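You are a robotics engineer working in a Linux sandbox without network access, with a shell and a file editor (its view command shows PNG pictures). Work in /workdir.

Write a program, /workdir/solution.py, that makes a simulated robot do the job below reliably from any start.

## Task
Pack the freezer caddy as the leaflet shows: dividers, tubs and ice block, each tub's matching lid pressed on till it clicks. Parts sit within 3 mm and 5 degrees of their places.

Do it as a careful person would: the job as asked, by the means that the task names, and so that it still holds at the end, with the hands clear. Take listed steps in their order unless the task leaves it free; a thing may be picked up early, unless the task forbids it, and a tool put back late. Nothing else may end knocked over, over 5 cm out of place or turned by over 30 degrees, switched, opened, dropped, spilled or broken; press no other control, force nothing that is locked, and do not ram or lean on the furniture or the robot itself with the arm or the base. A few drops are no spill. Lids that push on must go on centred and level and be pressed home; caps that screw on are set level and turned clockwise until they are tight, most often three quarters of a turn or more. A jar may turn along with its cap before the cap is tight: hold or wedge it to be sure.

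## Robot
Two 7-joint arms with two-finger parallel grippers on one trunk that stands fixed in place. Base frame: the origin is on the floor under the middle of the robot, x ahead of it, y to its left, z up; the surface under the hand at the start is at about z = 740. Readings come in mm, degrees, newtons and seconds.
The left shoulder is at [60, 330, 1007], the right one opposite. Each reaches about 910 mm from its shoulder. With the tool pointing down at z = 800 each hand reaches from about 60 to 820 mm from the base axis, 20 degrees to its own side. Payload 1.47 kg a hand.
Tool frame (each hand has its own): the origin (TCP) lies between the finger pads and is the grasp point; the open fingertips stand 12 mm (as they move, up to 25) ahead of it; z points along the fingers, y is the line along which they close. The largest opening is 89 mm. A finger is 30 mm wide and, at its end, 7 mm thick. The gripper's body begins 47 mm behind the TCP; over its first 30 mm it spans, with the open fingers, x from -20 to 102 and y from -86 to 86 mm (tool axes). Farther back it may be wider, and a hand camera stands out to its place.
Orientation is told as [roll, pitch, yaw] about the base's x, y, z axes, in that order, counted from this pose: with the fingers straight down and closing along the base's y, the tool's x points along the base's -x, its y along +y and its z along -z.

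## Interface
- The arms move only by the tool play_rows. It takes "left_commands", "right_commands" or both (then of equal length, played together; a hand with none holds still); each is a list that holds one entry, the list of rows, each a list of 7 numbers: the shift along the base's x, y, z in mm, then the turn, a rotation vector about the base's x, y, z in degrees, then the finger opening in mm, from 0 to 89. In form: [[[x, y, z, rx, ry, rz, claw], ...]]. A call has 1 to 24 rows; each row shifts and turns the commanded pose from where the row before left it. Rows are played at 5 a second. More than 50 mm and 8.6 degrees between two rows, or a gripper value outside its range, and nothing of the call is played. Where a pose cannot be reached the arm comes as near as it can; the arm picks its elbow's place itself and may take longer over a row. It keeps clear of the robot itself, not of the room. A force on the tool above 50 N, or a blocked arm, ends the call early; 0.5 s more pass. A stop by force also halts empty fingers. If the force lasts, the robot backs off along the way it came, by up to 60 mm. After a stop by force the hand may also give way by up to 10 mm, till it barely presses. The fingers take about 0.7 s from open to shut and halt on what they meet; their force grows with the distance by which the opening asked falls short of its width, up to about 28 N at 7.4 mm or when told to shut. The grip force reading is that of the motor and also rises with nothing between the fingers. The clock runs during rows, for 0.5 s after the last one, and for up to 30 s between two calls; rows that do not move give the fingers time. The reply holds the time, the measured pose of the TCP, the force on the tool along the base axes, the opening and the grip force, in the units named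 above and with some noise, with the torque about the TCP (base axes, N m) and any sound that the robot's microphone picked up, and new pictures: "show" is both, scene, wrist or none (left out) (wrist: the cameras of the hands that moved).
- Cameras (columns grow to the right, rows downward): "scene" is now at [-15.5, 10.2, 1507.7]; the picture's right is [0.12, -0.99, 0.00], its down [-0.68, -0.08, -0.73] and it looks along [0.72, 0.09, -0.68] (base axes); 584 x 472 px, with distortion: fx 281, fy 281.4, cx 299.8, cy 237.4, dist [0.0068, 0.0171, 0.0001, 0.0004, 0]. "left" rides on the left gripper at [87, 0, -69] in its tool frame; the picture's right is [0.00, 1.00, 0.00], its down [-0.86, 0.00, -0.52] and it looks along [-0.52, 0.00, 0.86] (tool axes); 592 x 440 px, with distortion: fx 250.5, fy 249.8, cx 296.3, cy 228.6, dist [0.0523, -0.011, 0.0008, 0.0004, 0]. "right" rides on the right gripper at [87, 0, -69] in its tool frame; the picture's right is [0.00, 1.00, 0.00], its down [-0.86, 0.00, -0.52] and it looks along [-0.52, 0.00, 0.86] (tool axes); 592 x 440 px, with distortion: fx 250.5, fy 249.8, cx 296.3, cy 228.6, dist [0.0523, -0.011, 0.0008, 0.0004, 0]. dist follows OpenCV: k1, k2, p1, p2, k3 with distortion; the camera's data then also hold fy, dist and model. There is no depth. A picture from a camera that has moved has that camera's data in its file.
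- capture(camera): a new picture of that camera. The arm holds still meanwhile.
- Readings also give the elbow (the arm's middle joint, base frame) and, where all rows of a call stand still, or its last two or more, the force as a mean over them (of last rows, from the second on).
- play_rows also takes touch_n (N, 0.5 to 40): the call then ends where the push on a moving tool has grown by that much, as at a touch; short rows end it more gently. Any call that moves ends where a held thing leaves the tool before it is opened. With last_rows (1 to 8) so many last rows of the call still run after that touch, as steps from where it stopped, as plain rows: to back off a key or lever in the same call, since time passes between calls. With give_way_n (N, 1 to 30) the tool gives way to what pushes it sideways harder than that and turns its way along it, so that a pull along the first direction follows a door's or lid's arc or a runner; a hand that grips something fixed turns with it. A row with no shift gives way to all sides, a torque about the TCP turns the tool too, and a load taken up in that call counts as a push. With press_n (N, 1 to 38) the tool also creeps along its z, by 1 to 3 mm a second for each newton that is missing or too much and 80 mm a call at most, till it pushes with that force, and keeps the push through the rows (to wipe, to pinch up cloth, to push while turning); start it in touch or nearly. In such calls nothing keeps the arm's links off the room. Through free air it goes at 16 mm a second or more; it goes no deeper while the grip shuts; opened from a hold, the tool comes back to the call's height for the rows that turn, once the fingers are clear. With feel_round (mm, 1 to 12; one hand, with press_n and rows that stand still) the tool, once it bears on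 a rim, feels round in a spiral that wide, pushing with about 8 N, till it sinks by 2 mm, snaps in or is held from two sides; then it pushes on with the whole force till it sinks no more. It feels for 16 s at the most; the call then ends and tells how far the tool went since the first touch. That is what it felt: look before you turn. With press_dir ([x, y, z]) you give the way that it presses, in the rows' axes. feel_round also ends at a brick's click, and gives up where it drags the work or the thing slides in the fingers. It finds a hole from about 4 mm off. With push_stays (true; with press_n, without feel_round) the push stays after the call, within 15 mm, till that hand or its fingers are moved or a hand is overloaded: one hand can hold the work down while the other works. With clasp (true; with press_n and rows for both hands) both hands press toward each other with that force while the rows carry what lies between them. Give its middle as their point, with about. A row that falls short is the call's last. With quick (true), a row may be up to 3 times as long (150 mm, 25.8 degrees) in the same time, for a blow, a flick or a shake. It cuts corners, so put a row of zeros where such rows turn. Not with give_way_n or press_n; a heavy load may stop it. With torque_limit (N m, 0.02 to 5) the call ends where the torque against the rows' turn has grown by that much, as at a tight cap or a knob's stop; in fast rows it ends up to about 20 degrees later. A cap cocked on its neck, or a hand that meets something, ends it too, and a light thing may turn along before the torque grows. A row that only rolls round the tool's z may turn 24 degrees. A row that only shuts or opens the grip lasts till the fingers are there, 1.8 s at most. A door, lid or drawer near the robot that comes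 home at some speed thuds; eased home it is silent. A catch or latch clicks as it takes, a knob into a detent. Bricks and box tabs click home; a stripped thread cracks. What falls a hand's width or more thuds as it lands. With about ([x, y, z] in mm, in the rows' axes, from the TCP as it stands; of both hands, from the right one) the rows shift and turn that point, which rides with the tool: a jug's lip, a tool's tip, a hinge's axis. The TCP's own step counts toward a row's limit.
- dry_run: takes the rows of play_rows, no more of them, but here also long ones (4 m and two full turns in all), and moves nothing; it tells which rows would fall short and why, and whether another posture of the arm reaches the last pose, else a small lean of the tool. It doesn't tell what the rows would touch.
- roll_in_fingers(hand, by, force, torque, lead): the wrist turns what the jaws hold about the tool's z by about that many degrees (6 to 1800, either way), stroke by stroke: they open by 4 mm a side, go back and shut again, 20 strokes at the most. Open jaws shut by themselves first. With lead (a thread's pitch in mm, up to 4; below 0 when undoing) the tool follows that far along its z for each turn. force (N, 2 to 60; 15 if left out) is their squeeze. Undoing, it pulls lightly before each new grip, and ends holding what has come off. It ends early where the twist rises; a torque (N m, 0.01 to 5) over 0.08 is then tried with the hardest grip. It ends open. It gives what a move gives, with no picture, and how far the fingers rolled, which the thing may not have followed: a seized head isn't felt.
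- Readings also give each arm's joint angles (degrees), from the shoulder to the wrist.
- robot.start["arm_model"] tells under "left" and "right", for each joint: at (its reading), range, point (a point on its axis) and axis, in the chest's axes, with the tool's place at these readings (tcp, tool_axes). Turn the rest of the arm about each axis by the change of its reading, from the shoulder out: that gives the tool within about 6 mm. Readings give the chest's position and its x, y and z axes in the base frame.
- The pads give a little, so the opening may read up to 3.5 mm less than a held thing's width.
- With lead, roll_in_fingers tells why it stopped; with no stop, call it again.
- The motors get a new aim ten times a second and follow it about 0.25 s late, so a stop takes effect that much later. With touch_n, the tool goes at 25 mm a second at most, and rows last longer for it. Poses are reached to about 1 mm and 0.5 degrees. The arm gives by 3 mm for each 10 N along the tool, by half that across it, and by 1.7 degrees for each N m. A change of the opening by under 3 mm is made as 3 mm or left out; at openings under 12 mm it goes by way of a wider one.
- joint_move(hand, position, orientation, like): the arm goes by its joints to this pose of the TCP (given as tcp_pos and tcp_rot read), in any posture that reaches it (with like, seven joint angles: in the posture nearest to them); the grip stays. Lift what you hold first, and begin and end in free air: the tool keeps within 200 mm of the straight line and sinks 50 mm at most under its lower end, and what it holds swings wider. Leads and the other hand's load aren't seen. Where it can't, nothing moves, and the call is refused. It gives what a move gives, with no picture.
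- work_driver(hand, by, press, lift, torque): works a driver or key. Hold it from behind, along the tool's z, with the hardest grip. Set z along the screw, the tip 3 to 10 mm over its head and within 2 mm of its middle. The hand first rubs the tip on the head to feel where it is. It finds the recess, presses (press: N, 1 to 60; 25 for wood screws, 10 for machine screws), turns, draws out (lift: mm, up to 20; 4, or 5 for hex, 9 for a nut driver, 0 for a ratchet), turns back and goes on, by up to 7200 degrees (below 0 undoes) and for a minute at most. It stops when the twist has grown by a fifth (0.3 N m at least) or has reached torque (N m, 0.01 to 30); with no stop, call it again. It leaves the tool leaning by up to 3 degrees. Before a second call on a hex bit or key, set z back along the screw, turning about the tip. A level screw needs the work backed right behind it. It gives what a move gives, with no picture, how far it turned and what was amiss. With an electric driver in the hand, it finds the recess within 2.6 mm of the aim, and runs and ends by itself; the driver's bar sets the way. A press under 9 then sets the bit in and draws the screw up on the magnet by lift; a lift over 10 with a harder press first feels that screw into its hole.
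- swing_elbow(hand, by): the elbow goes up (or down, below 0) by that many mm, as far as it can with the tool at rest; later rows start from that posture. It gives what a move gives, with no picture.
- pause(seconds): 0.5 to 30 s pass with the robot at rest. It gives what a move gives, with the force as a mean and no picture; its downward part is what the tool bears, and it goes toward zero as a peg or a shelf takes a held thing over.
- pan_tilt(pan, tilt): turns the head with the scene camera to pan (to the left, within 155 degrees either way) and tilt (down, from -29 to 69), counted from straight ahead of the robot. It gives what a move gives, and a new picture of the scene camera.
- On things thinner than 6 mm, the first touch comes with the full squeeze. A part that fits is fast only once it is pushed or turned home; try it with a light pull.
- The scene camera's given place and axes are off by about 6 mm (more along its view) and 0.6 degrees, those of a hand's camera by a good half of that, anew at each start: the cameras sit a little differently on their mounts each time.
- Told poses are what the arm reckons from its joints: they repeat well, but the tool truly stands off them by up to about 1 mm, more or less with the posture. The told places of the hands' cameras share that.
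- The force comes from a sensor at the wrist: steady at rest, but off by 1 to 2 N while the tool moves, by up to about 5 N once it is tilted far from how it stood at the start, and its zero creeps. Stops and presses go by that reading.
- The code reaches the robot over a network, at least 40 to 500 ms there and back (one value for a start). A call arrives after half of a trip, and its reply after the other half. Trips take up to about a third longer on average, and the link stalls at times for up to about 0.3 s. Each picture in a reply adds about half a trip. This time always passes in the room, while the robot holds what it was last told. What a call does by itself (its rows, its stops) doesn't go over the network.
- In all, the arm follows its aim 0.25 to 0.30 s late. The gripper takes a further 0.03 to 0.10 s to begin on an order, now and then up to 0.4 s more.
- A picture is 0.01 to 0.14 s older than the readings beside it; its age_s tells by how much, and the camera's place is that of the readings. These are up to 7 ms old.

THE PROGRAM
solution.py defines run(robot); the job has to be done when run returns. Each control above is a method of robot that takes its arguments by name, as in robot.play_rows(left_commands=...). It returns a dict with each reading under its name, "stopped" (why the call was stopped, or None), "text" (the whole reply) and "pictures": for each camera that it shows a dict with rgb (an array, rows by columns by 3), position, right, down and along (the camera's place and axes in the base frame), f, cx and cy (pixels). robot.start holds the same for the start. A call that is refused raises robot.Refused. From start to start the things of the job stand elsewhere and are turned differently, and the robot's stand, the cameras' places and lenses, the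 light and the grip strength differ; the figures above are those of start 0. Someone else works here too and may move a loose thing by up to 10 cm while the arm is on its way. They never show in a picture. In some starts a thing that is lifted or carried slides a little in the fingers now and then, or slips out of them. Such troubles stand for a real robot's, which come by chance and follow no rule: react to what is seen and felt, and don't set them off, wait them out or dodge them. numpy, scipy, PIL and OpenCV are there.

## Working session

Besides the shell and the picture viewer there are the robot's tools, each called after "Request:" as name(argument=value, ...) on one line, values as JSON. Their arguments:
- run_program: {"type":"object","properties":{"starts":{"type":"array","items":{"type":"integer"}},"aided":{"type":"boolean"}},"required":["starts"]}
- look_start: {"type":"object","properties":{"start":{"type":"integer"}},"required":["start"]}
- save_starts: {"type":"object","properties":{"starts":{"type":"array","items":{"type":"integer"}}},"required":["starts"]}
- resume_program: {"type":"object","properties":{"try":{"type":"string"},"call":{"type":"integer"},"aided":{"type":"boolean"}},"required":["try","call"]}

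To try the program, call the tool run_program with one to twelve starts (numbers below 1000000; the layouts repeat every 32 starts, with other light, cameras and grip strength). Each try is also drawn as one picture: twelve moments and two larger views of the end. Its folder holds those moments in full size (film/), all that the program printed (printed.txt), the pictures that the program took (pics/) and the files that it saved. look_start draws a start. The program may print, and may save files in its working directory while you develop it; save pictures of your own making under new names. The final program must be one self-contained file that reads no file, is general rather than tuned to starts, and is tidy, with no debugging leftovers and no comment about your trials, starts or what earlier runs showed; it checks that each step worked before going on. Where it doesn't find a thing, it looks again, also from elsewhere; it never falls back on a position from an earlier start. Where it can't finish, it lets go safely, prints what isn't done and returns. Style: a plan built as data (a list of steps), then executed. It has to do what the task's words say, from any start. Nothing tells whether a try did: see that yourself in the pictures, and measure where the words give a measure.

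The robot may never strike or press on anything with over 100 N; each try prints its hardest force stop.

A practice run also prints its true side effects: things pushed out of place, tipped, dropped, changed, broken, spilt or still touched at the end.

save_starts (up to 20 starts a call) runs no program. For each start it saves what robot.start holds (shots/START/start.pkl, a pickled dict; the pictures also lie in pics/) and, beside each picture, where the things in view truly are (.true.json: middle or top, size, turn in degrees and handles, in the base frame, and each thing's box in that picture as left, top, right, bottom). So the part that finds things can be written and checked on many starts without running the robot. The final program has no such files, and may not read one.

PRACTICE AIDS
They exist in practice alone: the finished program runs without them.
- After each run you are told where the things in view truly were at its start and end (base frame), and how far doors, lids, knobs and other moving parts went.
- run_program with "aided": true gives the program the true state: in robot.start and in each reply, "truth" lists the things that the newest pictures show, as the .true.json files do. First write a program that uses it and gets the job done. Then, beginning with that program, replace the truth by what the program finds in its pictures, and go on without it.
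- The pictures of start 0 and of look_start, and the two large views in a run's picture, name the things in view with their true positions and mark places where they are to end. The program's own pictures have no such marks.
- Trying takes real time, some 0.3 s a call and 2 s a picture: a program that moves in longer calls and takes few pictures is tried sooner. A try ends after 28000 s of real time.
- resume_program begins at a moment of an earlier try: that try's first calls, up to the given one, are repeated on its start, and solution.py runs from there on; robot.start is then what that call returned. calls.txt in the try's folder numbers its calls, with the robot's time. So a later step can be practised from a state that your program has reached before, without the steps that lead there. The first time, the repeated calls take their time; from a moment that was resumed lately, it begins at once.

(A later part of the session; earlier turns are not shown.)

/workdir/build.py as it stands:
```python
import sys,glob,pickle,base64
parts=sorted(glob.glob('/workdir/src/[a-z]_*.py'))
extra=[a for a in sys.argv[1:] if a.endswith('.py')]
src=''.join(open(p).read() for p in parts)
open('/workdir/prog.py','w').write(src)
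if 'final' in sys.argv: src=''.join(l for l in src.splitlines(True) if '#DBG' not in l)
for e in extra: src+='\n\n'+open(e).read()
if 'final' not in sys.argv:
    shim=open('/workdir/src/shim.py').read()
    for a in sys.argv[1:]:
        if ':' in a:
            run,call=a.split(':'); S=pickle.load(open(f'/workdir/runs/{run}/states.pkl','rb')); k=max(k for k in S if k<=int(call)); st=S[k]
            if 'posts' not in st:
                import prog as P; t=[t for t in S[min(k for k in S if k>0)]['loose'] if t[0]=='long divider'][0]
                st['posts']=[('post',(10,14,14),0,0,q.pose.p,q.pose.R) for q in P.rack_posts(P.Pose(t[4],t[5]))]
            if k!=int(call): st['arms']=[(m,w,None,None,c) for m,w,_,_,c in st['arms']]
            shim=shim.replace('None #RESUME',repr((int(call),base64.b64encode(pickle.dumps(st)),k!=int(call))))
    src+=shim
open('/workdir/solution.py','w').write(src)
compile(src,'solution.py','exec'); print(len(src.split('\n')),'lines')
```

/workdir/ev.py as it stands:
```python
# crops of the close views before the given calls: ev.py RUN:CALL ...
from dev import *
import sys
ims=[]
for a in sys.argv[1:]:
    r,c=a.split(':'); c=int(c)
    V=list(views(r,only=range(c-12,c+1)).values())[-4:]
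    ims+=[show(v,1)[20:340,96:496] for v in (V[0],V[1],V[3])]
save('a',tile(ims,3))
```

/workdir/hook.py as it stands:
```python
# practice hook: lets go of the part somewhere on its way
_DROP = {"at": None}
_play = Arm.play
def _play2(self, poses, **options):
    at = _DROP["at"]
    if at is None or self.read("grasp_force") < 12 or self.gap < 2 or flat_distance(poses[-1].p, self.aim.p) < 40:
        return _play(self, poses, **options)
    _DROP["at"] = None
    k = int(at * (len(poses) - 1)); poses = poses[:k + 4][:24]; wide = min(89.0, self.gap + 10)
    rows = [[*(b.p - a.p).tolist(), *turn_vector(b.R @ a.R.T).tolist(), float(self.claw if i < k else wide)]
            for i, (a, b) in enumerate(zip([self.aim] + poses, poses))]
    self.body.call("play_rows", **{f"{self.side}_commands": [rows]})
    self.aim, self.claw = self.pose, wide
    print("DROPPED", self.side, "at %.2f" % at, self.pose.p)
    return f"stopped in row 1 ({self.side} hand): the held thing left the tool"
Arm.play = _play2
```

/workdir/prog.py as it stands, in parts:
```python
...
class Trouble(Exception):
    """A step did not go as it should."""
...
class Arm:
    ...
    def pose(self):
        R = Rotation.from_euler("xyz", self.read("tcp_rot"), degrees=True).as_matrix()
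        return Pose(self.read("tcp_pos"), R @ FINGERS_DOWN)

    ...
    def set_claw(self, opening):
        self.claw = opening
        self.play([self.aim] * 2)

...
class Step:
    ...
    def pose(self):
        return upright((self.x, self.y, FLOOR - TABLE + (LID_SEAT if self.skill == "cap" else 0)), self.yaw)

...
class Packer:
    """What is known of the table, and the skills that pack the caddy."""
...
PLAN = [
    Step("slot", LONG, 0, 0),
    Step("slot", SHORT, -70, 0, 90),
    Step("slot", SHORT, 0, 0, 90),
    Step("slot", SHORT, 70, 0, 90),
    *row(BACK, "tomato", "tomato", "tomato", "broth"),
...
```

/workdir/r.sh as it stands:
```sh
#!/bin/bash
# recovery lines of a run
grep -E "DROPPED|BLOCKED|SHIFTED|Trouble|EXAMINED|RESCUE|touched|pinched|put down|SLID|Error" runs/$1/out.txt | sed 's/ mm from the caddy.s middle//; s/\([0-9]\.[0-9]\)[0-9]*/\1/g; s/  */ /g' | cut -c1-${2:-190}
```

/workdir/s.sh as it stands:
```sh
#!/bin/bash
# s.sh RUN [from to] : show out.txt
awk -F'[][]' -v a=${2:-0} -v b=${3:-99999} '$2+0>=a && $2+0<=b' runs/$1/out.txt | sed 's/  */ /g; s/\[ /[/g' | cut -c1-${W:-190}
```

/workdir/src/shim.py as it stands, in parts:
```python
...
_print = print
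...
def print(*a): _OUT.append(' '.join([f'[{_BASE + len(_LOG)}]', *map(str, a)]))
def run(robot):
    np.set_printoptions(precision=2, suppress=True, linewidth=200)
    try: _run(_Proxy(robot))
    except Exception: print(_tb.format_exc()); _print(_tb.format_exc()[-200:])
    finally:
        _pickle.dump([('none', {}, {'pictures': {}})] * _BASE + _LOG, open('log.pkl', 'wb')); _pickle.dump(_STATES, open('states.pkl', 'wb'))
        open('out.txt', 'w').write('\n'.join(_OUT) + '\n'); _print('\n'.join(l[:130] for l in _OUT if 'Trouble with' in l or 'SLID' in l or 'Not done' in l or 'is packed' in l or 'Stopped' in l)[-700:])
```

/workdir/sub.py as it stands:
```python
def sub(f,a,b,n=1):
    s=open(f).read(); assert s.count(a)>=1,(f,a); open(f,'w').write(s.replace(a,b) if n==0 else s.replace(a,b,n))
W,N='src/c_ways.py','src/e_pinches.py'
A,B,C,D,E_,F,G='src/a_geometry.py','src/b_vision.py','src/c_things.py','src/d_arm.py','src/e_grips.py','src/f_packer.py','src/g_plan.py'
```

```bash
cd /workdir && cat > exp10.py <<'E'
# practice: drops of chosen steps, at the end of the lift or on the way
ATTEMPTS = 3
LAST = 4
def _wanted(step, rng): return rng.random() < 0.5
_take = Packer.take
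_armed = set()
def _take2(self, step):
    arm = _take(self, step)
    rng = np.random.default_rng(int(abs(self.caddy.pose.p[0] * 1e4)) + PLAN.index(step))
    first = step not in _armed
    _armed.add(step)
    if first and _DROP.setdefault("n", 0) < 2 and _wanted(step, rng):
        _DROP["n"] += 1
        if rng.random() < 0.55:
            arm.set_claw(arm.gap + 10)
            print("DROPPED", arm.side, "after the lift", arm.pose.p)
            raise Trouble("dropped")
        _DROP["at"] = rng.uniform(0.1, 0.95)
    return arm
Packer.take = _take2
_put = Packer.put_down
def _put2(self):
    _DROP["at"] = None
    return _put(self)
Packer.put_down = _put2
_do9 = Packer.do
def _do92(self, step):
    if PLAN.index(step) >= LAST: raise Trouble("enough")
    return _do9(self, step)
Packer.do = _do92
E
python3 - <<'E'
from sub import *
sub('src/shim.py',"""_print('\\n'.join(l[:130] for l in _OUT if 'Trouble with' in l or 'SLID' in l or 'Not done' in l or 'is packed' in l or 'Stopped' in l)[-700:])""","""_print(sum('Trouble with' in l for l in _OUT), 'troubles;', ' '.join(l[:90] for l in _OUT if 'is packed' in l or 'Stopped' in l))""")
E
python3 build.py hook.py exp10.py
```

```text
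1868 lines
```

Request:
run_program(starts=[100,101,102,103,104,105,106,107,108,109,110,111], aided=true)

```text
start 100: the program ran to its end; ended at 412 s after 210 calls; force stops 0; side effects: none; picture: runs/024_start100/film.png
truly, at the start (base frame, mm): freezer caddy middle [587.0, 159.0, 758.0], turned -95.0 degrees; long divider middle [784.0, 139.0, 762.0], turned -90.0 degrees; short divider middle [711.0, 217.0, 762.0], turned -90.0 degrees; short divider middle [712.0, 61.0, 762.0], turned -90.0 degrees; short divider middle [748.0, 61.0, 762.0], turned -90.0 degrees; frozen tomato tub middle [669.0, 470.0, 772.0], turned -90.0 degrees; frozen tomato tub middle [576.0, 562.0, 772.0], turned -90.0 degrees; frozen tomato tub middle [741.0, 440.0, 772.0], turned -10.0 degrees; frozen broth tub middle [576.0, 471.0, 772.0], turned -90.0 degrees; frozen spinach tub middle [668.0, 379.0, 772.0], turned -90.0 degrees; frozen broth tub middle [669.0, 561.0, 772.0], turned -90.0 degrees; ice block middle [575.0, 380.0, 776.0], turned -90.0 degrees; tub lid middle [566.0, -293.0, 750.0], turned -82.0 degrees; tub lid middle [744.0, -85.0, 750.0], turned 57.0 degrees; tub lid middle [738.0, -178.0, 750.0], turned -82.0 degrees; tub lid middle [697.0, -261.0, 750.0], turned 103.0 degrees
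truly, at the end (base frame, mm): freezer caddy middle [590.0, 156.0, 758.0], turned -95.0 degrees; long divider middle [590.0, 156.0, 762.0], turned -95.0 degrees; short divider middle [596.0, 226.0, 762.0], turned -5.0 degrees; short divider middle [590.0, 156.0, 762.0], turned -5.0 degrees; short divider middle [584.0, 86.0, 762.0], turned -5.0 degrees; frozen tomato tub middle [669.0, 470.0, 772.0], turned -90.0 degrees; frozen tomato tub middle [741.0, 440.0, 772.0], turned -10.0 degrees; frozen broth tub middle [576.0, 471.0, 772.0], turned -90.0 degrees; frozen spinach tub middle [668.0, 379.0, 772.0], turned -90.0 degrees; frozen spinach tub middle [780.0, 529.0, 772.0], turned 61.0 degrees; frozen broth tub middle [669.0, 561.0, 772.0], turned -90.0 degrees; ice block middle [575.0, 380.0, 776.0], turned -90.0 degrees; tub lid middle [566.0, -293.0, 750.0], turned -82.0 degrees; tub lid middle [744.0, -85.0, 750.0], turned 57.0 degrees; tub lid middle [738.0, -178.0, 750.0], turned -82.0 degrees; tub lid middle [697.0, -261.0, 750.0], turned 103.0 degrees
1 troubles; [208] Stopped: enough

start 101: the program ran to its end; ended at 555 s after 276 calls; force stops 0; side effects: none; picture: runs/024_start101/film.png
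truly, at the start (base frame, mm): freezer caddy middle [585.0, 1.0, 758.0], turned -92.0 degrees; long divider middle [792.0, 1.0, 762.0], turned -94.0 degrees; short divider middle [725.0, 84.0, 762.0], turned -94.0 degrees; short divider middle [715.0, -72.0, 762.0], turned -94.0 degrees; short divider middle [751.0, -74.0, 762.0], turned -94.0 degrees; frozen tomato tub middle [663.0, 313.0, 772.0], turned -90.0 degrees; frozen tomato tub middle [571.0, 404.0, 772.0], turned -90.0 degrees; frozen tomato tub middle [778.0, 230.0, 772.0], turned 44.0 degrees; frozen broth tub middle [570.0, 313.0, 772.0], turned -90.0 degrees; frozen spinach tub middle [663.0, 222.0, 772.0], turned -90.0 degrees; frozen spinach tub middle [762.0, 318.0, 772.0], turned -19.0 degrees; frozen broth tub middle [754.0, 394.0, 772.0], turned 4.0 degrees; ice block middle [567.0, 235.0, 776.0], turned 21.0 degrees; tub lid middle [555.0, -403.0, 750.0], turned -90.0 degrees; tub lid middle [648.0, -222.0, 750.0], turned -90.0 degrees; tub lid middle [738.0, -265.0, 750.0], turned 1.0 degrees
truly, at the end (base frame, mm): freezer caddy middle [589.0, 0.0, 758.0], turned -91.0 degrees; long divider middle [589.0, 0.0, 762.0], turned -91.0 degrees; short divider middle [590.0, 70.0, 762.0], turned -1.0 degrees; short divider middle [589.0, 1.0, 762.0], turned 179.0 degrees; short divider middle [587.0, -70.0, 762.0], turned 179.0 degrees; frozen tomato tub middle [663.0, 313.0, 772.0], turned -90.0 degrees; frozen tomato tub middle [571.0, 404.0, 772.0], turned -90.0 degrees; frozen tomato tub middle [778.0, 230.0, 772.0], turned 44.0 degrees; frozen broth tub middle [570.0, 313.0, 772.0], turned -90.0 degrees; frozen spinach tub middle [663.0, 222.0, 772.0], turned -90.0 degrees; frozen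 spinach tub middle [762.0, 318.0, 772.0], turned -19.0 degrees; frozen broth tub middle [754.0, 394.0, 772.0], turned 4.0 degrees; ice block middle [567.0, 235.0, 776.0], turned 21.0 degrees; tub lid middle [555.0, -403.0, 750.0], turned -90.0 degrees; tub lid middle [648.0, -222.0, 750.0], turned -90.0 degrees; tub lid middle [738.0, -265.0, 750.0], turned 1.0 degrees
2 troubles; [275] Stopped: enough

start 102: the program ran to its end; ended at 597 s after 292 calls; force stops 0; side effects: none; picture: runs/024_start102/film.png
truly, at the start (base frame, mm): freezer caddy middle [519.0, 46.0, 758.0], turned -100.0 degrees; long divider middle [735.0, 35.0, 762.0], turned -91.0 degrees; short divider middle [665.0, 115.0, 762.0], turned -91.0 degrees; short divider middle [662.0, -41.0, 762.0], turned -91.0 degrees; short divider middle [698.0, -42.0, 762.0], turned -91.0 degrees; frozen tomato tub middle [616.0, 353.0, 772.0], turned -89.0 degrees; frozen tomato tub middle [522.0, 443.0, 772.0], turned -89.0 degrees; frozen tomato tub middle [728.0, 286.0, 772.0], turned -54.0 degrees; frozen broth tub middle [523.0, 352.0, 772.0], turned -89.0 degrees; frozen spinach tub middle [617.0, 262.0, 772.0], turned -89.0 degrees; frozen spinach tub middle [707.0, 394.0, 772.0], turned 143.0 degrees; frozen broth tub middle [614.0, 444.0, 772.0], turned -89.0 degrees; ice block middle [524.0, 261.0, 776.0], turned -89.0 degrees; tub lid middle [483.0, -365.0, 750.0], turned -91.0 degrees; tub lid middle [579.0, -184.0, 750.0], turned -91.0 degrees; tub lid middle [683.0, -183.0, 750.0], turned -134.0 degrees
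truly, at the end (base frame, mm): freezer caddy middle [489.0, 43.0, 758.0], turned -100.0 degrees; long divider middle [489.0, 43.0, 762.0], turned -100.0 degrees; short divider middle [477.0, -26.0, 762.0], turned 170.0 degrees; short divider middle [489.0, 43.0, 762.0], turned -10.0 degrees; short divider middle [501.0, 113.0, 762.0], turned 170.0 degrees; frozen tomato tub middle [616.0, 353.0, 772.0], turned -89.0 degrees; frozen tomato tub middle [522.0, 443.0, 772.0], turned -89.0 degrees; frozen tomato tub middle [728.0, 286.0, 772.0], turned -54.0 degrees; frozen broth tub middle [523.0, 352.0, 772.0], turned -89.0 degrees; frozen spinach tub middle [617.0, 262.0, 772.0], turned -89.0 degrees; frozen spinach tub middle [707.0, 394.0, 772.0], turned 143.0 degrees; frozen broth tub middle [614.0, 444.0, 772.0], turned -89.0 degrees; ice block middle [524.0, 261.0, 776.0], turned -89.0 degrees; tub lid middle [483.0, -365.0, 750.0], turned -91.0 degrees; tub lid middle [579.0, -184.0, 750.0], turned -91.0 degrees; tub lid middle [683.0, -183.0, 750.0], turned -134.0 degrees
2 troubles; [290] Stopped: enough

start 103: the program ran to its end; ended at 518 s after 221 calls; force stops 0; side effects: none; picture: runs/024_start103/film.png
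truly, at the start (base frame, mm): freezer caddy middle [489.0, 5.0, 758.0], turned -81.0 degrees; long divider middle [740.0, 4.0, 762.0], turned -94.0 degrees; short divider middle [673.0, 87.0, 762.0], turned -94.0 degrees; short divider middle [663.0, -69.0, 762.0], turned -94.0 degrees; short divider middle [699.0, -71.0, 762.0], turned -94.0 degrees; frozen tomato tub middle [684.0, 336.0, 772.0], turned 109.0 degrees; frozen tomato tub middle [516.0, 412.0, 772.0], turned -89.0 degrees; frozen tomato tub middle [727.0, 239.0, 772.0], turned -62.0 degrees; frozen broth tub middle [575.0, 334.0, 772.0], turned 65.0 degrees; frozen spinach tub middle [612.0, 232.0, 772.0], turned -89.0 degrees; frozen spinach tub middle [702.0, 415.0, 772.0], turned -89.0 degrees; frozen broth tub middle [609.0, 414.0, 772.0], turned -89.0 degrees; ice block middle [515.0, 255.0, 776.0], turned -177.0 degrees; tub lid middle [508.0, -409.0, 750.0], turned -95.0 degrees; tub lid middle [617.0, -236.0, 750.0], turned -95.0 degrees; tub lid middle [697.0, -293.0, 750.0], turned 121.0 degrees
truly, at the end (base frame, mm): freezer caddy middle [406.0, -10.0, 758.0], turned -83.0 degrees; long divider middle [362.0, 299.0, 758.0], turned 120.0 degrees; short divider middle [632.0, 102.0, 762.0], turned -125.0 degrees; short divider middle [330.0, -177.0, 758.0], turned 115.0 degrees; short divider middle [572.0, -45.0, 762.0], turned -125.0 degrees; frozen tomato tub middle [684.0, 336.0, 772.0], turned 109.0 degrees; frozen tomato tub middle [516.0, 412.0, 772.0], turned -89.0 degrees; frozen tomato tub middle [727.0, 239.0, 772.0], turned -62.0 degrees; frozen broth tub middle [575.0, 334.0, 772.0], turned 65.0 degrees; frozen spinach tub middle [612.0, 232.0, 772.0], turned -89.0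 degrees; frozen spinach tub middle [702.0, 415.0, 772.0], turned -89.0 degrees; frozen broth tub middle [609.0, 414.0, 772.0], turned -89.0 degrees; ice block middle [515.0, 255.0, 776.0], turned -177.0 degrees; tub lid middle [508.0, -409.0, 750.0], turned -95.0 degrees; tub lid middle [617.0, -236.0, 750.0], turned -95.0 degrees; tub lid middle [697.0, -293.0, 750.0], turned 121.0 degrees
3 troubles; [213] Stopped: the long divider at 0, 0 mm from the caddy's middle did not succeed

start 104: the program ran to its end; ended at 446 s after 244 calls; force stops 0; side effects: none; picture: runs/024_start104/film.png
truly, at the start (base frame, mm): freezer caddy middle [523.0, 9.0, 758.0], turned 107.0 degrees; long divider middle [788.0, -10.0, 762.0], turned -95.0 degrees; short divider middle [723.0, 74.0, 762.0], turned -95.0 degrees; short divider middle [710.0, -82.0, 762.0], turned -95.0 degrees; short divider middle [746.0, -84.0, 762.0], turned -95.0 degrees; frozen tomato tub middle [685.0, 337.0, 772.0], turned 113.0 degrees; frozen tomato tub middle [576.0, 440.0, 772.0], turned -90.0 degrees; frozen tomato tub middle [786.0, 303.0, 772.0], turned 29.0 degrees; frozen broth tub middle [576.0, 349.0, 772.0], turned -90.0 degrees; frozen spinach tub middle [668.0, 258.0, 772.0], turned -90.0 degrees; frozen spinach tub middle [777.0, 421.0, 772.0], turned -40.0 degrees; frozen broth tub middle [672.0, 456.0, 772.0], turned -93.0 degrees; ice block middle [556.0, 279.0, 776.0], turned 1.0 degrees; tub lid middle [570.0, -413.0, 750.0], turned -5.0 degrees; tub lid middle [651.0, -232.0, 750.0], turned -94.0 degrees; tub lid middle [737.0, -329.0, 750.0], turned -94.0 degrees
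truly, at the end (base frame, mm): freezer caddy middle [525.0, 12.0, 758.0], turned 107.0 degrees; long divider middle [525.0, 12.0, 762.0], turned -73.0 degrees; short divider middle [525.0, 11.0, 762.0], turned 17.0 degrees; short divider middle [504.0, 78.0, 762.0], turned -163.0 degrees; short divider middle [546.0, -55.0, 762.0], turned -163.0 degrees; frozen tomato tub middle [685.0, 337.0, 772.0], turned 113.0 degrees; frozen tomato tub middle [576.0, 440.0, 772.0], turned -90.0 degrees; frozen tomato tub middle [786.0, 303.0, 772.0], turned 29.0 degrees; frozen broth tub middle [576.0, 349.0, 772.0], turned -90.0 degrees; frozen spinach tub middle [668.0, 258.0, 772.0], turned -90.0 degrees; frozen spinach tub middle [777.0, 421.0, 772.0], turned -40.0 degrees; frozen broth tub middle [672.0, 456.0, 772.0], turned -93.0 degrees; ice block middle [556.0, 279.0, 776.0], turned 1.0 degrees; tub lid middle [570.0, -413.0, 750.0], turned -5.0 degrees; tub lid middle [651.0, -232.0, 750.0], turned -94.0 degrees; tub lid middle [737.0, -329.0, 750.0], turned -94.0 degrees
2 troubles; [242] Stopped: enough

start 105: the program ran to its end; ended at 1011 s after 497 calls; force stops 0; side effects: none; picture: runs/024_start105/film.png
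truly, at the start (base frame, mm): freezer caddy middle [553.0, 100.0, 758.0], turned -89.0 degrees; long divider middle [746.0, 100.0, 762.0], turned -90.0 degrees; short divider middle [674.0, 178.0, 762.0], turned -90.0 degrees; short divider middle [674.0, 22.0, 762.0], turned -90.0 degrees; short divider middle [710.0, 22.0, 762.0], turned -90.0 degrees; frozen tomato tub middle [613.0, 442.0, 772.0], turned -89.0 degrees; frozen tomato tub middle [518.0, 531.0, 772.0], turned -89.0 degrees; frozen tomato tub middle [662.0, 348.0, 772.0], turned 158.0 degrees; frozen broth tub middle [520.0, 440.0, 772.0], turned -89.0 degrees; frozen spinach tub middle [695.0, 461.0, 772.0], turned -80.0 degrees; frozen spinach tub middle [682.0, 546.0, 772.0], turned 179.0 degrees; frozen broth tub middle [611.0, 533.0, 772.0], turned -89.0 degrees; ice block middle [561.0, 356.0, 776.0], turned 73.0 degrees; tub lid middle [496.0, -314.0, 750.0], turned -94.0 degrees; tub lid middle [584.0, -142.0, 750.0], turned 175.0 degrees; tub lid middle [700.0, -196.0, 750.0], turned 11.0 degrees
truly, at the end (base frame, mm): freezer caddy middle [556.0, 100.0, 758.0], turned -89.0 degrees; long divider middle [557.0, 100.0, 762.0], turned -89.0 degrees; short divider middle [675.0, 182.0, 762.0], turned -90.0 degrees; short divider middle [556.0, 170.0, 762.0], turned 1.0 degrees; short divider middle [557.0, 100.0, 762.0], turned 1.0 degrees; frozen tomato tub middle [613.0, 442.0, 772.0], turned -89.0 degrees; frozen tomato tub middle [518.0, 531.0, 772.0], turned -89.0 degrees; frozen tomato tub middle [662.0, 348.0, 772.0], turned 158.0 degrees; frozen broth tub middle [520.0, 440.0, 772.0], turned -89.0 degrees; frozen spinach tub middle [695.0, 461.0, 772.0], turned -80.0 degrees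; frozen spinach tub middle [682.0, 546.0, 772.0], turned 179.0 degrees; frozen broth tub middle [611.0, 533.0, 772.0], turned -89.0 degrees; ice block middle [561.0, 356.0, 776.0], turned 73.0 degrees; tub lid middle [496.0, -314.0, 750.0], turned -94.0 degrees; tub lid middle [584.0, -142.0, 750.0], turned 175.0 degrees; tub lid middle [700.0, -196.0, 750.0], turned 11.0 degrees
5 troubles; [496] Stopped: the short divider at 70, 0 mm from the caddy's middle did not succeed

start 106: the program ran to its end; ended at 528 s after 219 calls; force stops 0; side effects: none; picture: runs/024_start106/film.png
truly, at the start (base frame, mm): freezer caddy middle [519.0, 154.0, 758.0], turned -88.0 degrees; long divider middle [735.0, 134.0, 762.0], turned -92.0 degrees; short divider middle [666.0, 215.0, 762.0], turned -92.0 degrees; short divider middle [659.0, 59.0, 762.0], turned -92.0 degrees; short divider middle [695.0, 57.0, 762.0], turned -92.0 degrees; frozen tomato tub middle [610.0, 462.0, 772.0], turned -90.0 degrees; frozen tomato tub middle [501.0, 562.0, 772.0], turned -124.0 degrees; frozen tomato tub middle [703.0, 371.0, 772.0], turned -90.0 degrees; frozen broth tub middle [517.0, 462.0, 772.0], turned -90.0 degrees; frozen spinach tub middle [610.0, 371.0, 772.0], turned -90.0 degrees; frozen spinach tub middle [687.0, 464.0, 772.0], turned 8.0 degrees; frozen broth tub middle [648.0, 553.0, 772.0], turned 112.0 degrees; ice block middle [517.0, 371.0, 776.0], turned -90.0 degrees; tub lid middle [580.0, -275.0, 750.0], turned -82.0 degrees; tub lid middle [592.0, -86.0, 750.0], turned -87.0 degrees; tub lid middle [681.0, -87.0, 750.0], turned -43.0 degrees
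truly, at the end (base frame, mm): freezer caddy middle [519.0, 154.0, 758.0], turned -88.0 degrees; long divider middle [667.0, 142.0, 762.0], turned -93.0 degrees; short divider middle [659.0, 215.0, 762.0], turned -93.0 degrees; short divider middle [653.0, 59.0, 762.0], turned -93.0 degrees; short divider middle [689.0, 57.0, 762.0], turned -93.0 degrees; frozen tomato tub middle [610.0, 462.0, 772.0], turned -90.0 degrees; frozen tomato tub middle [501.0, 562.0, 772.0], turned -124.0 degrees; frozen tomato tub middle [703.0, 371.0, 772.0], turned -90.0 degrees; frozen broth tub middle [517.0, 462.0, 772.0], turned -90.0 degrees; frozen spinach tub middle [610.0, 371.0, 772.0], turned -90.0 degrees; frozen spinach tub middle [687.0, 464.0, 772.0], turned 8.0 degrees; frozen broth tub middle [648.0, 553.0, 772.0], turned 112.0 degrees; ice block middle [517.0, 371.0, 776.0], turned -90.0 degrees; tub lid middle [580.0, -275.0, 750.0], turned -82.0 degrees; tub lid middle [592.0, -86.0, 750.0], turned -87.0 degrees; tub lid middle [681.0, -87.0, 750.0], turned -43.0 degrees
3 troubles; [218] Stopped: the long divider at 0, 0 mm from the caddy's middle did not succeed

start 107: the program ran to its end; ended at 374 s after 204 calls; force stops 0; side effects: none; picture: runs/024_start107/film.png
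truly, at the start (base frame, mm): freezer caddy middle [524.0, 111.0, 758.0], turned 175.0 degrees; long divider middle [794.0, 41.0, 762.0], turned -89.0 degrees; short divider middle [720.0, 117.0, 762.0], turned -89.0 degrees; short divider middle [724.0, -39.0, 762.0], turned -89.0 degrees; short divider middle [760.0, -38.0, 762.0], turned -89.0 degrees; frozen tomato tub middle [658.0, 354.0, 772.0], turned -91.0 degrees; frozen tomato tub middle [566.0, 447.0, 772.0], turned -91.0 degrees; frozen tomato tub middle [758.0, 290.0, 772.0], turned -40.0 degrees; frozen broth tub middle [565.0, 356.0, 772.0], turned -91.0 degrees; frozen spinach tub middle [651.0, 283.0, 772.0], turned -93.0 degrees; frozen spinach tub middle [762.0, 379.0, 772.0], turned 36.0 degrees; frozen broth tub middle [659.0, 445.0, 772.0], turned -91.0 degrees; ice block middle [563.0, 265.0, 776.0], turned -91.0 degrees; tub lid middle [547.0, -366.0, 750.0], turned -87.0 degrees; tub lid middle [631.0, -180.0, 750.0], turned -87.0 degrees; tub lid middle [717.0, -225.0, 750.0], turned 14.0 degrees
truly, at the end (base frame, mm): freezer caddy middle [526.0, 111.0, 758.0], turned 175.0 degrees; long divider middle [526.0, 111.0, 762.0], turned -5.0 degrees; short divider middle [456.0, 116.0, 762.0], turned -95.0 degrees; short divider middle [526.0, 111.0, 762.0], turned -95.0 degrees; short divider middle [596.0, 105.0, 762.0], turned -95.0 degrees; frozen tomato tub middle [658.0, 354.0, 772.0], turned -91.0 degrees; frozen tomato tub middle [566.0, 447.0, 772.0], turned -91.0 degrees; frozen tomato tub middle [758.0, 290.0, 772.0], turned -40.0 degrees; frozen broth tub middle [565.0, 356.0, 772.0], turned -91.0 degrees; frozen spinach tub middle [651.0, 283.0, 772.0], turned -93.0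 degrees; frozen spinach tub middle [762.0, 379.0, 772.0], turned 36.0 degrees; frozen broth tub middle [659.0, 445.0, 772.0], turned -91.0 degrees; ice block middle [563.0, 265.0, 776.0], turned -91.0 degrees; tub lid middle [547.0, -366.0, 750.0], turned -87.0 degrees; tub lid middle [631.0, -180.0, 750.0], turned -87.0 degrees; tub lid middle [717.0, -225.0, 750.0], turned 14.0 degrees
1 troubles; [202] Stopped: enough

start 108: the program ran to its end; ended at 383 s after 202 calls; force stops 0; side effects: none; picture: runs/024_start108/film.png
truly, at the start (base frame, mm): freezer caddy middle [529.0, -62.0, 758.0], turned 155.0 degrees; long divider middle [796.0, -50.0, 762.0], turned -90.0 degrees; short divider middle [724.0, 28.0, 762.0], turned -90.0 degrees; short divider middle [724.0, -128.0, 762.0], turned -90.0 degrees; short divider middle [760.0, -128.0, 762.0], turned -90.0 degrees; frozen tomato tub middle [653.0, 268.0, 772.0], turned -91.0 degrees; frozen tomato tub middle [555.0, 371.0, 772.0], turned -105.0 degrees; frozen tomato tub middle [740.0, 220.0, 772.0], turned 154.0 degrees; frozen broth tub middle [560.0, 270.0, 772.0], turned -91.0 degrees; frozen spinach tub middle [651.0, 177.0, 772.0], turned -91.0 degrees; frozen spinach tub middle [757.0, 313.0, 772.0], turned -49.0 degrees; frozen broth tub middle [655.0, 359.0, 772.0], turned -91.0 degrees; ice block middle [548.0, 189.0, 776.0], turned -3.0 degrees; tub lid middle [570.0, -456.0, 750.0], turned -90.0 degrees; tub lid middle [747.0, -267.0, 750.0], turned -132.0 degrees; tub lid middle [757.0, -367.0, 750.0], turned -90.0 degrees
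truly, at the end (base frame, mm): freezer caddy middle [530.0, -59.0, 758.0], turned 155.0 degrees; long divider middle [530.0, -59.0, 762.0], turned 155.0 degrees; short divider middle [530.0, -59.0, 762.0], turned -115.0 degrees; short divider middle [467.0, -29.0, 762.0], turned -115.0 degrees; short divider middle [593.0, -89.0, 762.0], turned -115.0 degrees; frozen tomato tub middle [653.0, 268.0, 772.0], turned -91.0 degrees; frozen tomato tub middle [555.0, 371.0, 772.0], turned -105.0 degrees; frozen tomato tub middle [740.0, 220.0, 772.0], turned 154.0 degrees; frozen broth tub middle [560.0, 270.0, 772.0], turned -91.0 degrees; frozen spinach tub middle [651.0, 177.0, 772.0], turned -91.0 degrees; frozen spinach tub middle [757.0, 313.0, 772.0], turned -49.0 degrees; frozen broth tub middle [655.0, 359.0, 772.0], turned -91.0 degrees; ice block middle [548.0, 189.0, 776.0], turned -3.0 degrees; tub lid middle [570.0, -456.0, 750.0], turned -90.0 degrees; tub lid middle [747.0, -267.0, 750.0], turned -132.0 degrees; tub lid middle [757.0, -367.0, 750.0], turned -90.0 degrees
0 troubles; [201] Stopped: enough

start 109: the program ran to its end; ended at 366 s after 201 calls; force stops 0; side effects: none; picture: runs/024_start109/film.png
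truly, at the start (base frame, mm): freezer caddy middle [560.0, 170.0, 758.0], turned -98.0 degrees; long divider middle [796.0, 150.0, 762.0], turned -90.0 degrees; short divider middle [724.0, 228.0, 762.0], turned -90.0 degrees; short divider middle [724.0, 72.0, 762.0], turned -90.0 degrees; short divider middle [760.0, 72.0, 762.0], turned -90.0 degrees; frozen tomato tub middle [654.0, 499.0, 772.0], turned -88.0 degrees; frozen tomato tub middle [558.0, 586.0, 772.0], turned -88.0 degrees; frozen tomato tub middle [696.0, 411.0, 772.0], turned -70.0 degrees; frozen broth tub middle [561.0, 495.0, 772.0], turned -88.0 degrees; frozen spinach tub middle [743.0, 506.0, 772.0], turned -27.0 degrees; frozen spinach tub middle [743.0, 594.0, 772.0], turned -88.0 degrees; frozen broth tub middle [651.0, 590.0, 772.0], turned -88.0 degrees; ice block middle [593.0, 420.0, 776.0], turned 66.0 degrees; tub lid middle [532.0, -235.0, 750.0], turned 37.0 degrees; tub lid middle [724.0, -74.0, 750.0], turned 11.0 degrees; tub lid middle [727.0, -155.0, 750.0], turned -91.0 degrees
truly, at the end (base frame, mm): freezer caddy middle [564.0, 169.0, 758.0], turned -99.0 degrees; long divider middle [564.0, 169.0, 762.0], turned -99.0 degrees; short divider middle [574.0, 238.0, 762.0], turned -9.0 degrees; short divider middle [564.0, 168.0, 762.0], turned -9.0 degrees; short divider middle [553.0, 100.0, 762.0], turned -9.0 degrees; frozen tomato tub middle [654.0, 499.0, 772.0], turned -88.0 degrees; frozen tomato tub middle [558.0, 586.0, 772.0], turned -88.0 degrees; frozen tomato tub middle [696.0, 411.0, 772.0], turned -70.0 degrees; frozen broth tub middle [561.0, 495.0, 772.0], turned -88.0 degrees; frozen spinach tub middle [743.0, 506.0, 772.0], turned -27.0 degrees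; frozen spinach tub middle [743.0, 594.0, 772.0], turned -88.0 degrees; ice block middle [593.0, 420.0, 776.0], turned 66.0 degrees; tub lid middle [532.0, -235.0, 750.0], turned 37.0 degrees; tub lid middle [724.0, -74.0, 750.0], turned 11.0 degrees; tub lid middle [727.0, -155.0, 750.0], turned -91.0 degrees; tub lid middle [633.0, -80.0, 750.0], turned 2.0 degrees
1 troubles; [200] Stopped: enough

start 110: the program ran to its end; ended at 477 s after 250 calls; force stops 0; side effects: none; picture: runs/024_start110/film.png
truly, at the start (base frame, mm): freezer caddy middle [479.0, 111.0, 758.0], turned 169.0 degrees; long divider middle [746.0, 100.0, 762.0], turned -90.0 degrees; short divider middle [674.0, 178.0, 762.0], turned -90.0 degrees; short divider middle [674.0, 22.0, 762.0], turned -90.0 degrees; short divider middle [710.0, 22.0, 762.0], turned -90.0 degrees; frozen tomato tub middle [686.0, 423.0, 772.0], turned 153.0 degrees; frozen tomato tub middle [530.0, 533.0, 772.0], turned -153.0 degrees; frozen tomato tub middle [710.0, 333.0, 772.0], turned -91.0 degrees; frozen broth tub middle [521.0, 436.0, 772.0], turned 15.0 degrees; frozen spinach tub middle [618.0, 335.0, 772.0], turned -91.0 degrees; frozen spinach tub middle [715.0, 515.0, 772.0], turned -91.0 degrees; frozen broth tub middle [612.0, 522.0, 772.0], turned -12.0 degrees; ice block middle [525.0, 337.0, 776.0], turned -91.0 degrees; tub lid middle [517.0, -330.0, 750.0], turned -85.0 degrees; tub lid middle [595.0, -141.0, 750.0], turned -85.0 degrees; tub lid middle [689.0, -139.0, 750.0], turned 81.0 degrees
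truly, at the end (base frame, mm): freezer caddy middle [480.0, 111.0, 758.0], turned 169.0 degrees; long divider middle [480.0, 111.0, 762.0], turned -11.0 degrees; short divider middle [651.0, 171.0, 756.0], turned -89.0 degrees; short divider middle [411.0, 124.0, 762.0], turned -101.0 degrees; short divider middle [480.0, 111.0, 762.0], turned -101.0 degrees; frozen tomato tub middle [686.0, 423.0, 772.0], turned 153.0 degrees; frozen tomato tub middle [530.0, 533.0, 772.0], turned -153.0 degrees; frozen tomato tub middle [710.0, 333.0, 772.0], turned -91.0 degrees; frozen broth tub middle [521.0, 436.0, 772.0], turned 15.0 degrees; frozen spinach tub middle [618.0, 335.0, 772.0], turned -91.0 degrees; frozen spinach tub middle [715.0, 515.0, 772.0], turned -91.0 degrees; frozen broth tub middle [612.0, 522.0, 772.0], turned -12.0 degrees; ice block middle [525.0, 337.0, 776.0], turned -91.0 degrees; tub lid middle [517.0, -330.0, 750.0], turned -85.0 degrees; tub lid middle [595.0, -141.0, 750.0], turned -85.0 degrees; tub lid middle [689.0, -139.0, 750.0], turned 81.0 degrees
4 troubles; [249] Stopped: the short divider at 70, 0 mm from the caddy's middle did not succeed

start 111: the program ran to its end; ended at 363 s after 200 calls; force stops 0; side effects: none; picture: runs/024_start111/film.png
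truly, at the start (base frame, mm): freezer caddy middle [563.0, -15.0, 758.0], turned -101.0 degrees; long divider middle [796.0, 0.0, 762.0], turned -90.0 degrees; short divider middle [724.0, 78.0, 762.0], turned -90.0 degrees; short divider middle [724.0, -78.0, 762.0], turned -90.0 degrees; short divider middle [760.0, -78.0, 762.0], turned -90.0 degrees; frozen tomato tub middle [660.0, 312.0, 772.0], turned -90.0 degrees; frozen tomato tub middle [550.0, 382.0, 772.0], turned 173.0 degrees; frozen tomato tub middle [747.0, 293.0, 772.0], turned -82.0 degrees; frozen broth tub middle [567.0, 312.0, 772.0], turned -90.0 degrees; frozen spinach tub middle [660.0, 221.0, 772.0], turned -90.0 degrees; frozen spinach tub middle [770.0, 382.0, 772.0], turned 28.0 degrees; frozen broth tub middle [660.0, 403.0, 772.0], turned -90.0 degrees; ice block middle [555.0, 231.0, 776.0], turned 108.0 degrees; tub lid middle [535.0, -415.0, 750.0], turned 66.0 degrees; tub lid middle [646.0, -251.0, 750.0], turned -95.0 degrees; tub lid middle [737.0, -297.0, 750.0], turned 134.0 degrees
truly, at the end (base frame, mm): freezer caddy middle [565.0, -15.0, 758.0], turned -101.0 degrees; long divider middle [565.0, -15.0, 762.0], turned -101.0 degrees; short divider middle [578.0, 53.0, 762.0], turned -11.0 degrees; short divider middle [565.0, -15.0, 762.0], turned 169.0 degrees; short divider middle [552.0, -84.0, 762.0], turned 169.0 degrees; frozen tomato tub middle [660.0, 312.0, 772.0], turned -90.0 degrees; frozen tomato tub middle [550.0, 382.0, 772.0], turned 173.0 degrees; frozen tomato tub middle [747.0, 293.0, 772.0], turned -82.0 degrees; frozen broth tub middle [567.0, 312.0, 772.0], turned -90.0 degrees; frozen spinach tub middle [660.0, 221.0, 772.0], turned -90.0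 degrees; frozen spinach tub middle [770.0, 382.0, 772.0], turned 28.0 degrees; frozen broth tub middle [660.0, 403.0, 772.0], turned -90.0 degrees; ice block middle [555.0, 231.0, 776.0], turned 108.0 degrees; tub lid middle [535.0, -415.0, 750.0], turned 66.0 degrees; tub lid middle [646.0, -251.0, 750.0], turned -95.0 degrees; tub lid middle [737.0, -297.0, 750.0], turned 134.0 degrees
1 troubles; [199] Stopped: enough
```

```bash
cd /workdir; for s in 100 101 102 104 107 109 111; do echo == $s; ./r.sh 024_start$s 125 | grep -v Trouble; done; for s in 103 105 106 110; do echo == $s; ./r.sh 024_start$s 150; done
```

```text
== 100
[148] DROPPED left after the lift [742.7 90.1 861.8]
[176] EXAMINED short divider [745.0 63.8 762. ] 0 True [([746.0, 64.0, 762.0], 0)]
== 101
[67] DROPPED right after the lift [ 781.9 -117.4 863.9]
[96] EXAMINED long divider [790.7 -0.2 762. ] 0 True []
[165] DROPPED right at 0.6 [572.7 -11.9 906.5]
[192] EXAMINED short divider [624.1 -49.5 780.6] 92 False [([623.0, -48.0, 780.0], 91)]
[193] RESCUE short divider left [ 0. 14.5 18. ] 36 10 [-1.5 -3.0 0. ] -163.2 [57. 0. 41.8] 10 1.7
[197] pinched left 36 35.9 [-0.3 0.6 0.3] [0.4 0.4 1.0]
[204] pinched right 4 4.1 [ 0.4 -0.2 0.2] [0.3 0.3 2.4]
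[210] put down [360. 0. 740.] [ 0.3 1.0 -0.4] [ 0. -0.3 1. ]
[223] EXAMINED short divider [358.7 1.1 758. ] 0 True [([360.0, 1.0, 758.0], 0)]
== 102
[91] DROPPED left at 0.2 [577. 131.6 885.5]
[120] EXAMINED short divider [636.5 105.3 762. ] 0 True [([638.0, 107.0, 760.0], 8)]
[185] DROPPED right after the lift [639.6 79.1 861.8]
[213] EXAMINED short divider [634.0 104.0 745.0] 82 False [([633.0, 105.0, 744.0], 84)]
[213] BLOCKED by [('caddy', array([519.8, 43.1, 740. ]))]
[215] RESCUE caddy right [-35. -72. 44.8] 4 10 [-0. -0. 0.] -99.4
[219] pinched right 4 3.9 [ 0.3 -0.3 -0.2] [ 0.4 -0.0 1.1 ]
[220] SHIFTED caddy [-32. 0. 0.] [-32.1 0. 0. ] [ 0.6 -0.7 0.1]
[232] EXAMINED short divider [634.5 103.9 745.1 ] 82 False [([634.0, 104.0, 744.0], 84)]
[232] RESCUE short divider left [ 0. 23.3 18. ] 36 1.2 [8.0 0.1 0. ] -91.6 [57. 0. 41.8] 10 1.7
[236] touched [0.1 0.4 0.8] [-0.2 -0.2 0.7]
[237] pinched left 36 35.9 [-0.1 -0.1 1.5] [0.0 0.5 0.3]
[244] pinched right 4 3.9 [ 0.6 -1.4 -0.5] [0.5 0.0 2.0]
[251] put down [360. 180. 740.] [-0.0 0.8 0.7] [ 0.3 -0.4 0.2]
[263] EXAMINED short divider [361.2 179.3 758. ] 0 True [([360.0, 180.0, 758.0], 0)]
== 104
[67] DROPPED right after the lift [ 777.2 -126.1 864.8]
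[99] EXAMINED long divider [788.0 -11.5 762. ] 0 True []
[162] DROPPED left after the lift [725.7 102.8 861.4]
[190] EXAMINED short divider [723.3 78.1 762. ] 0 True [([724.0, 78.0, 762.0], 0)]
== 107
[71] DROPPED left after the lift [786.6 158.2 864.2]
[99] EXAMINED long divider [794.1 42.2 762. ] 0 True [([760.0, -38.0, 762.0], 0)]
== 109
[122] DROPPED left after the lift [723.2 100.1 861.8]
[150] EXAMINED short divider [723.6 71.0 762. ] 0 True [([724.0, 72.0, 762.0], 0), ([759.0, 72.0, 762.0], 0)]
== 111
[121] DROPPED right after the lift [ 722.7 -105.1 861.9]
[148] EXAMINED short divider [722.4 -76.3 762. ] 0 True [([722.0, -77.0, 762.0], 0), ([759.0, -77.0, 762.0], 0)]
== 103
[69] DROPPED right after the lift [ 732.8 -105.5 862.5]
[69] Trouble with the long divider at 0, 0: dropped
[98] EXAMINED long divider [737.9 2.5 763.3 ] 177 False []
[100] RESCUE long divider right [129.8 0. -9.0] 4 10 [-3.2 14.1 0. ] -94.6 [11.1 0. 46.3] 10 3.9
[104] pinched right 4 3.9 [-0.5 -0.1 -0.3] [-1.2 0.3 2.6]
[112] pinched left 4 3.9 [-1.5 0.5 -0.2] [-0.1 0.4 0.3]
[121] put down [360. 300. 740.] [0.9 1.3 0.6] [ 0.2 0.2 -0.4]
[133] EXAMINED long divider [359.7 299.2 756.3] 178 False [([362.0, 299.0, 758.0], 180)]
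[135] RESCUE long divider right [ 0. 0. -5.8] 4 10 [ 2.2 -0.0 0. ] -60.3 [-45.1 0. 45.0] 10 5.0
[137] Trouble with the long divider at 0, 0: the right arm fell short by 79 mm and 1 degrees
[164] EXAMINED long divider [582.5 33.0 764.7] 177 False [([541.0, -23.0, 762.0], 0), ([570.0, -43.0, 762.0], 0)]
[174] EXAMINED short divider [570.4 -43.3 762. ] 0 True [([541.0, -23.0, 762.0], 0), ([570.0, -43.0, 762.0], 0)]
[185] EXAMINED short divider [344.8 327.2 758. ] 0 True []
[196] EXAMINED short divider [395.4 238.4 758. ] 0 True []
[198] RESCUE long divider right [ 0. 0. -5.8] 4 10 [ 3.1 -0.0 0. ] -125.1 [45.1 0. 45.0] 10 5.0
[202] pinched right 4 3.9 [-0.2 -0.1 -0.2] [ 0.1 -0.4 2. ]
[213] Trouble with the long divider at 0, 0: the left fingers shut to 0 mm instead of 4 mm
[218] put down [ 360.8 -239.6 776.2] [0.5 0.2 2.0] [-0.5 0.1 2.3]
== 105
[94] DROPPED left after the lift [675.8 44.5 859.4]
[94] Trouble with the short divider at -70, 0: dropped
[122] EXAMINED short divider [677.1 24.2 762. ] 0 True [([676.0, 23.0, 762.0], 0), ([712.0, 22.0, 762.0], 0)]
[156] DROPPED left after the lift [675.2 203.2 859.1]
[156] Trouble with the short divider at 0, 0: dropped
[184] EXAMINED short divider [([675.0, 182.0, 762.0], 0)]
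[194] EXAMINED short divider [([675.0, 182.0, 762.0], 0)]
[204] EXAMINED short divider []
[232] EXAMINED short divider [([675.0, 182.0, 762.0], 0)]
[243] EXAMINED short divider [([675.0, 182.0, 762.0], 0)]
[286] Trouble with the short divider at 70, 0: no short divider was found
[316] EXAMINED short divider [([675.0, 182.0, 762.0], 0)]
[326] EXAMINED short divider [([675.0, 182.0, 762.0], 0)]
[336] EXAMINED short divider []
[364] EXAMINED short divider [([675.0, 182.0, 762.0], 0)]
[374] EXAMINED short divider [([675.0, 182.0, 762.0], 0)]
[392] Trouble with the short divider at 70, 0: no short divider was found
[420] EXAMINED short divider [([675.0, 182.0, 762.0], 0)]
[430] EXAMINED short divider [([675.0, 182.0, 762.0], 0)]
[440] EXAMINED short divider []
[468] EXAMINED short divider [([675.0, 182.0, 762.0], 0)]
[478] EXAMINED short divider [([675.0, 182.0, 762.0], 0)]
[496] Trouble with the short divider at 70, 0: no short divider was found
== 106
[72] DROPPED left at 0.3 [533.8 191.4 908.7]
[72] Trouble with the long divider at 0, 0: the left arm was stopped in row 1 (left hand): the held thing left the tool
[118] EXAMINED long divider [672.1 140.4 753.3] 9 False [([665.0, 215.0, 762.0], 6)]
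[118] BLOCKED by [('short divider', array([665.3, 212.1, 744. ]))]
[118] RESCUE short divider left [-0. 0. 41.8] 4 10 [ 0. -0. 0.] 87.5
[124] Trouble with the long divider at 0, 0: the left fingers shut to 11 mm instead of 4 mm
[153] EXAMINED long divider [666.2 142.1 754.5] 125 False [([667.0, 142.0, 762.0], 0), ([659.0, 215.0, 762.0], 0)]
[163] EXAMINED short divider [([653.0, 59.0, 762.0], 0), ([689.0, 57.0, 762.0], 0)]
[190] EXAMINED short divider [([667.0, 142.0, 762.0], 0), ([653.0, 59.0, 762.0], 0), ([689.0, 57.0, 762.0], 0)]
[200] EXAMINED short divider [([689.0, 57.0, 762.0], 0)]
[218] Trouble with the long divider at 0, 0: the long divider cannot be gripped as it lies
== 110
[96] DROPPED right after the lift [673.9 -7.8 861.3]
[96] Trouble with the short divider at -70, 0: dropped
[124] EXAMINED short divider [674.4 24.4 762. ] 0 True [([675.0, 23.0, 762.0], 0), ([710.0, 22.0, 762.0], 0)]
[185] DROPPED left at 0.3 [563.8 133.6 908. ]
[185] Trouble with the short divider at 70, 0: the left arm was stopped in row 1 (left hand): the held thing left the tool
[213] EXAMINED short divider [650.9 172.2 755.6] 57 False [([651.0, 171.0, 756.0], 55)]
[213] RESCUE short divider left [ 15.4 -26.6 18. ] 36 1.2 [34.0 26.4 0. ] 99.6 [-38. 0. 41.8] 10 1.6
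[217] Trouble with the short divider at 70, 0: the left arm fell short by 69 mm and 0 degrees
[245] EXAMINED short divider [650.9 172.4 755.9] 57 False [([651.0, 171.0, 756.0], 55)]
[245] RESCUE short divider left [ 34.4 -26.6 18. ] 36 1.2 [34.4 26.3 0. ] 99.7 [-19. 0. 41.8] 10 1.5
[249] Trouble with the short divider at 70, 0: the left arm fell short by 73 mm and 0 degrees
```

```bash
cd /workdir
W=150 ./s.sh 024_start103 88 140 | grep -vE "elbow" | sed 's/\([0-9]\.[0-9]\)[0-9]*/\1/g'; W=150 ./s.sh 024_start105 174 204 | sed 's/\([0-9]\.[0-9]\)[0-9]*/\1/g'; python3 ev.py 024_start103:98 024_start105:184 024_start110:213; cat L.py
```

```text
[88] sighting long divider [754. 88. 744.] 0.4
[88] sighting long divider [742. -88. 744.] 0.4
[88] sighting long divider [750. 8. 744.] 0.4
[98] sighting long divider [742. 8. 754.] 0.2
[98] sighting long divider [746. 80. 754.] 0.2
[98] silhouette 0.7 0.9 [738.2 2.9 762.3] 1
[98] outline [0.7 -1.5 0.9 -3.9 -0.9 -0.2] 0.6 527 4
[98] marks [-1.5 1.5]
[98] EXAMINED long divider [737.9 2.5 763.3 ] 177 False []
[98] survey [415.2 -9.6 740. ] -81.2 19 2 []
[98] rescue costs [6.4 6.7 6.9 7.2 6.9 7.1 7.1 7.2]
[100] RESCUE long divider right [129.8 0. -9.0] 4 10 [-3.2 14.1 0. ] -94.6 [11.1 0. 46.3] 10 3.9
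[104] pinched right 4 3.9 [-0.5 -0.1 -0.3] [-1.2 0.3 2.6]
[112] pinched left 4 3.9 [-1.5 0.5 -0.2] [-0.1 0.4 0.3]
[121] put down [360. 300. 740.] [0.9 1.3 0.6] [0.2 0.2 -0.4]
[133] sighting long divider [324. 376. 754.] 0.2
[133] sighting long divider [400. 220. 754.] 0.2
[133] sighting long divider [356. 308. 754.] 0.2
[133] silhouette 0.7 0.9 [360.1 300.3 756.0] 2
[133] outline [0.7 0.4 0.2 4.1 -0.0 0.0] 0.8 682 4
[133] marks [-12.7 12.7]
[133] EXAMINED long divider [359.7 299.2 756.3] 178 False [([362.0, 299.0, 758.0], 180)]
[133] rescue costs [4.6 4.8 4.7 4.9 4.9 4.9 5.0 5.1]
[135] RESCUE long divider right [0. 0. -5.8] 4 10 [2.2 -0.0 0. ] -60.3 [-45.1 0. 45.0] 10 5.0
[137] Trouble with the long divider at 0, 0 mm from the caddy's middle: the right arm fell short by 79 mm and 1 degrees
[174] sighting short divider [682. 164. 744.] 0.2
[174] sighting short divider [678. 236. 744.] 0.1
[174] sighting short divider [654. 96. 844.] 0.0
[184] sighting short divider [674. 152. 774.] 0.1
[184] sighting short divider [682. 224. 744.] 0.1
[184] silhouette 0.1 -0.1 [673.5 180.9 759.7] 11
[184] EXAMINED short divider [([675.0, 182.0, 762.0], 0)]
[194] sighting short divider [674. 156. 774.] 0.2
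[194] sighting short divider [678. 228. 764.] 0.1
[194] silhouette 0.1 0.1 [672.9 184.9 760.1] 168
[194] EXAMINED short divider [([675.0, 182.0, 762.0], 0)]
[204] sighting short divider [674. 152. 774.] 0.1
[204] silhouette 0.2 0.2 [676.7 184.4 759.5] 176
[204] EXAMINED short divider []
[204] survey [556.2 100.2 740. ] -89.3 16 2 ['short divider']
import sys
from dev import *
L=log(sys.argv[1])
for i in range(int(sys.argv[2])-1,min(len(L),int(sys.argv[3]))):
    n,k,e=L[i]
    if n=='capture': print(i+1,'capture',k['camera']); continue
    side='left' if 'left_commands' in k else 'right'
    rows=np.array(k[side+'_commands'][0])
    print(i+1,f"t={e['time']:.1f}",side[0],len(rows),'rows',rows[:,:6].sum(0).round(0),'claw',rows[-1,6],'touch',k.get('touch_n'),'->',np.array(e[side+'_tcp_pos']),np.array(e[side+'_tcp_rot']).round(0),'F',np.array(e[side+'_ft_force']),'gap',e[side+'_finger_gap'],e[side+'_grasp_force'],(e['stopped'] or '')[:75],[l for l in e['text'].split('\n') if l.startswith('heard')] or '')
```

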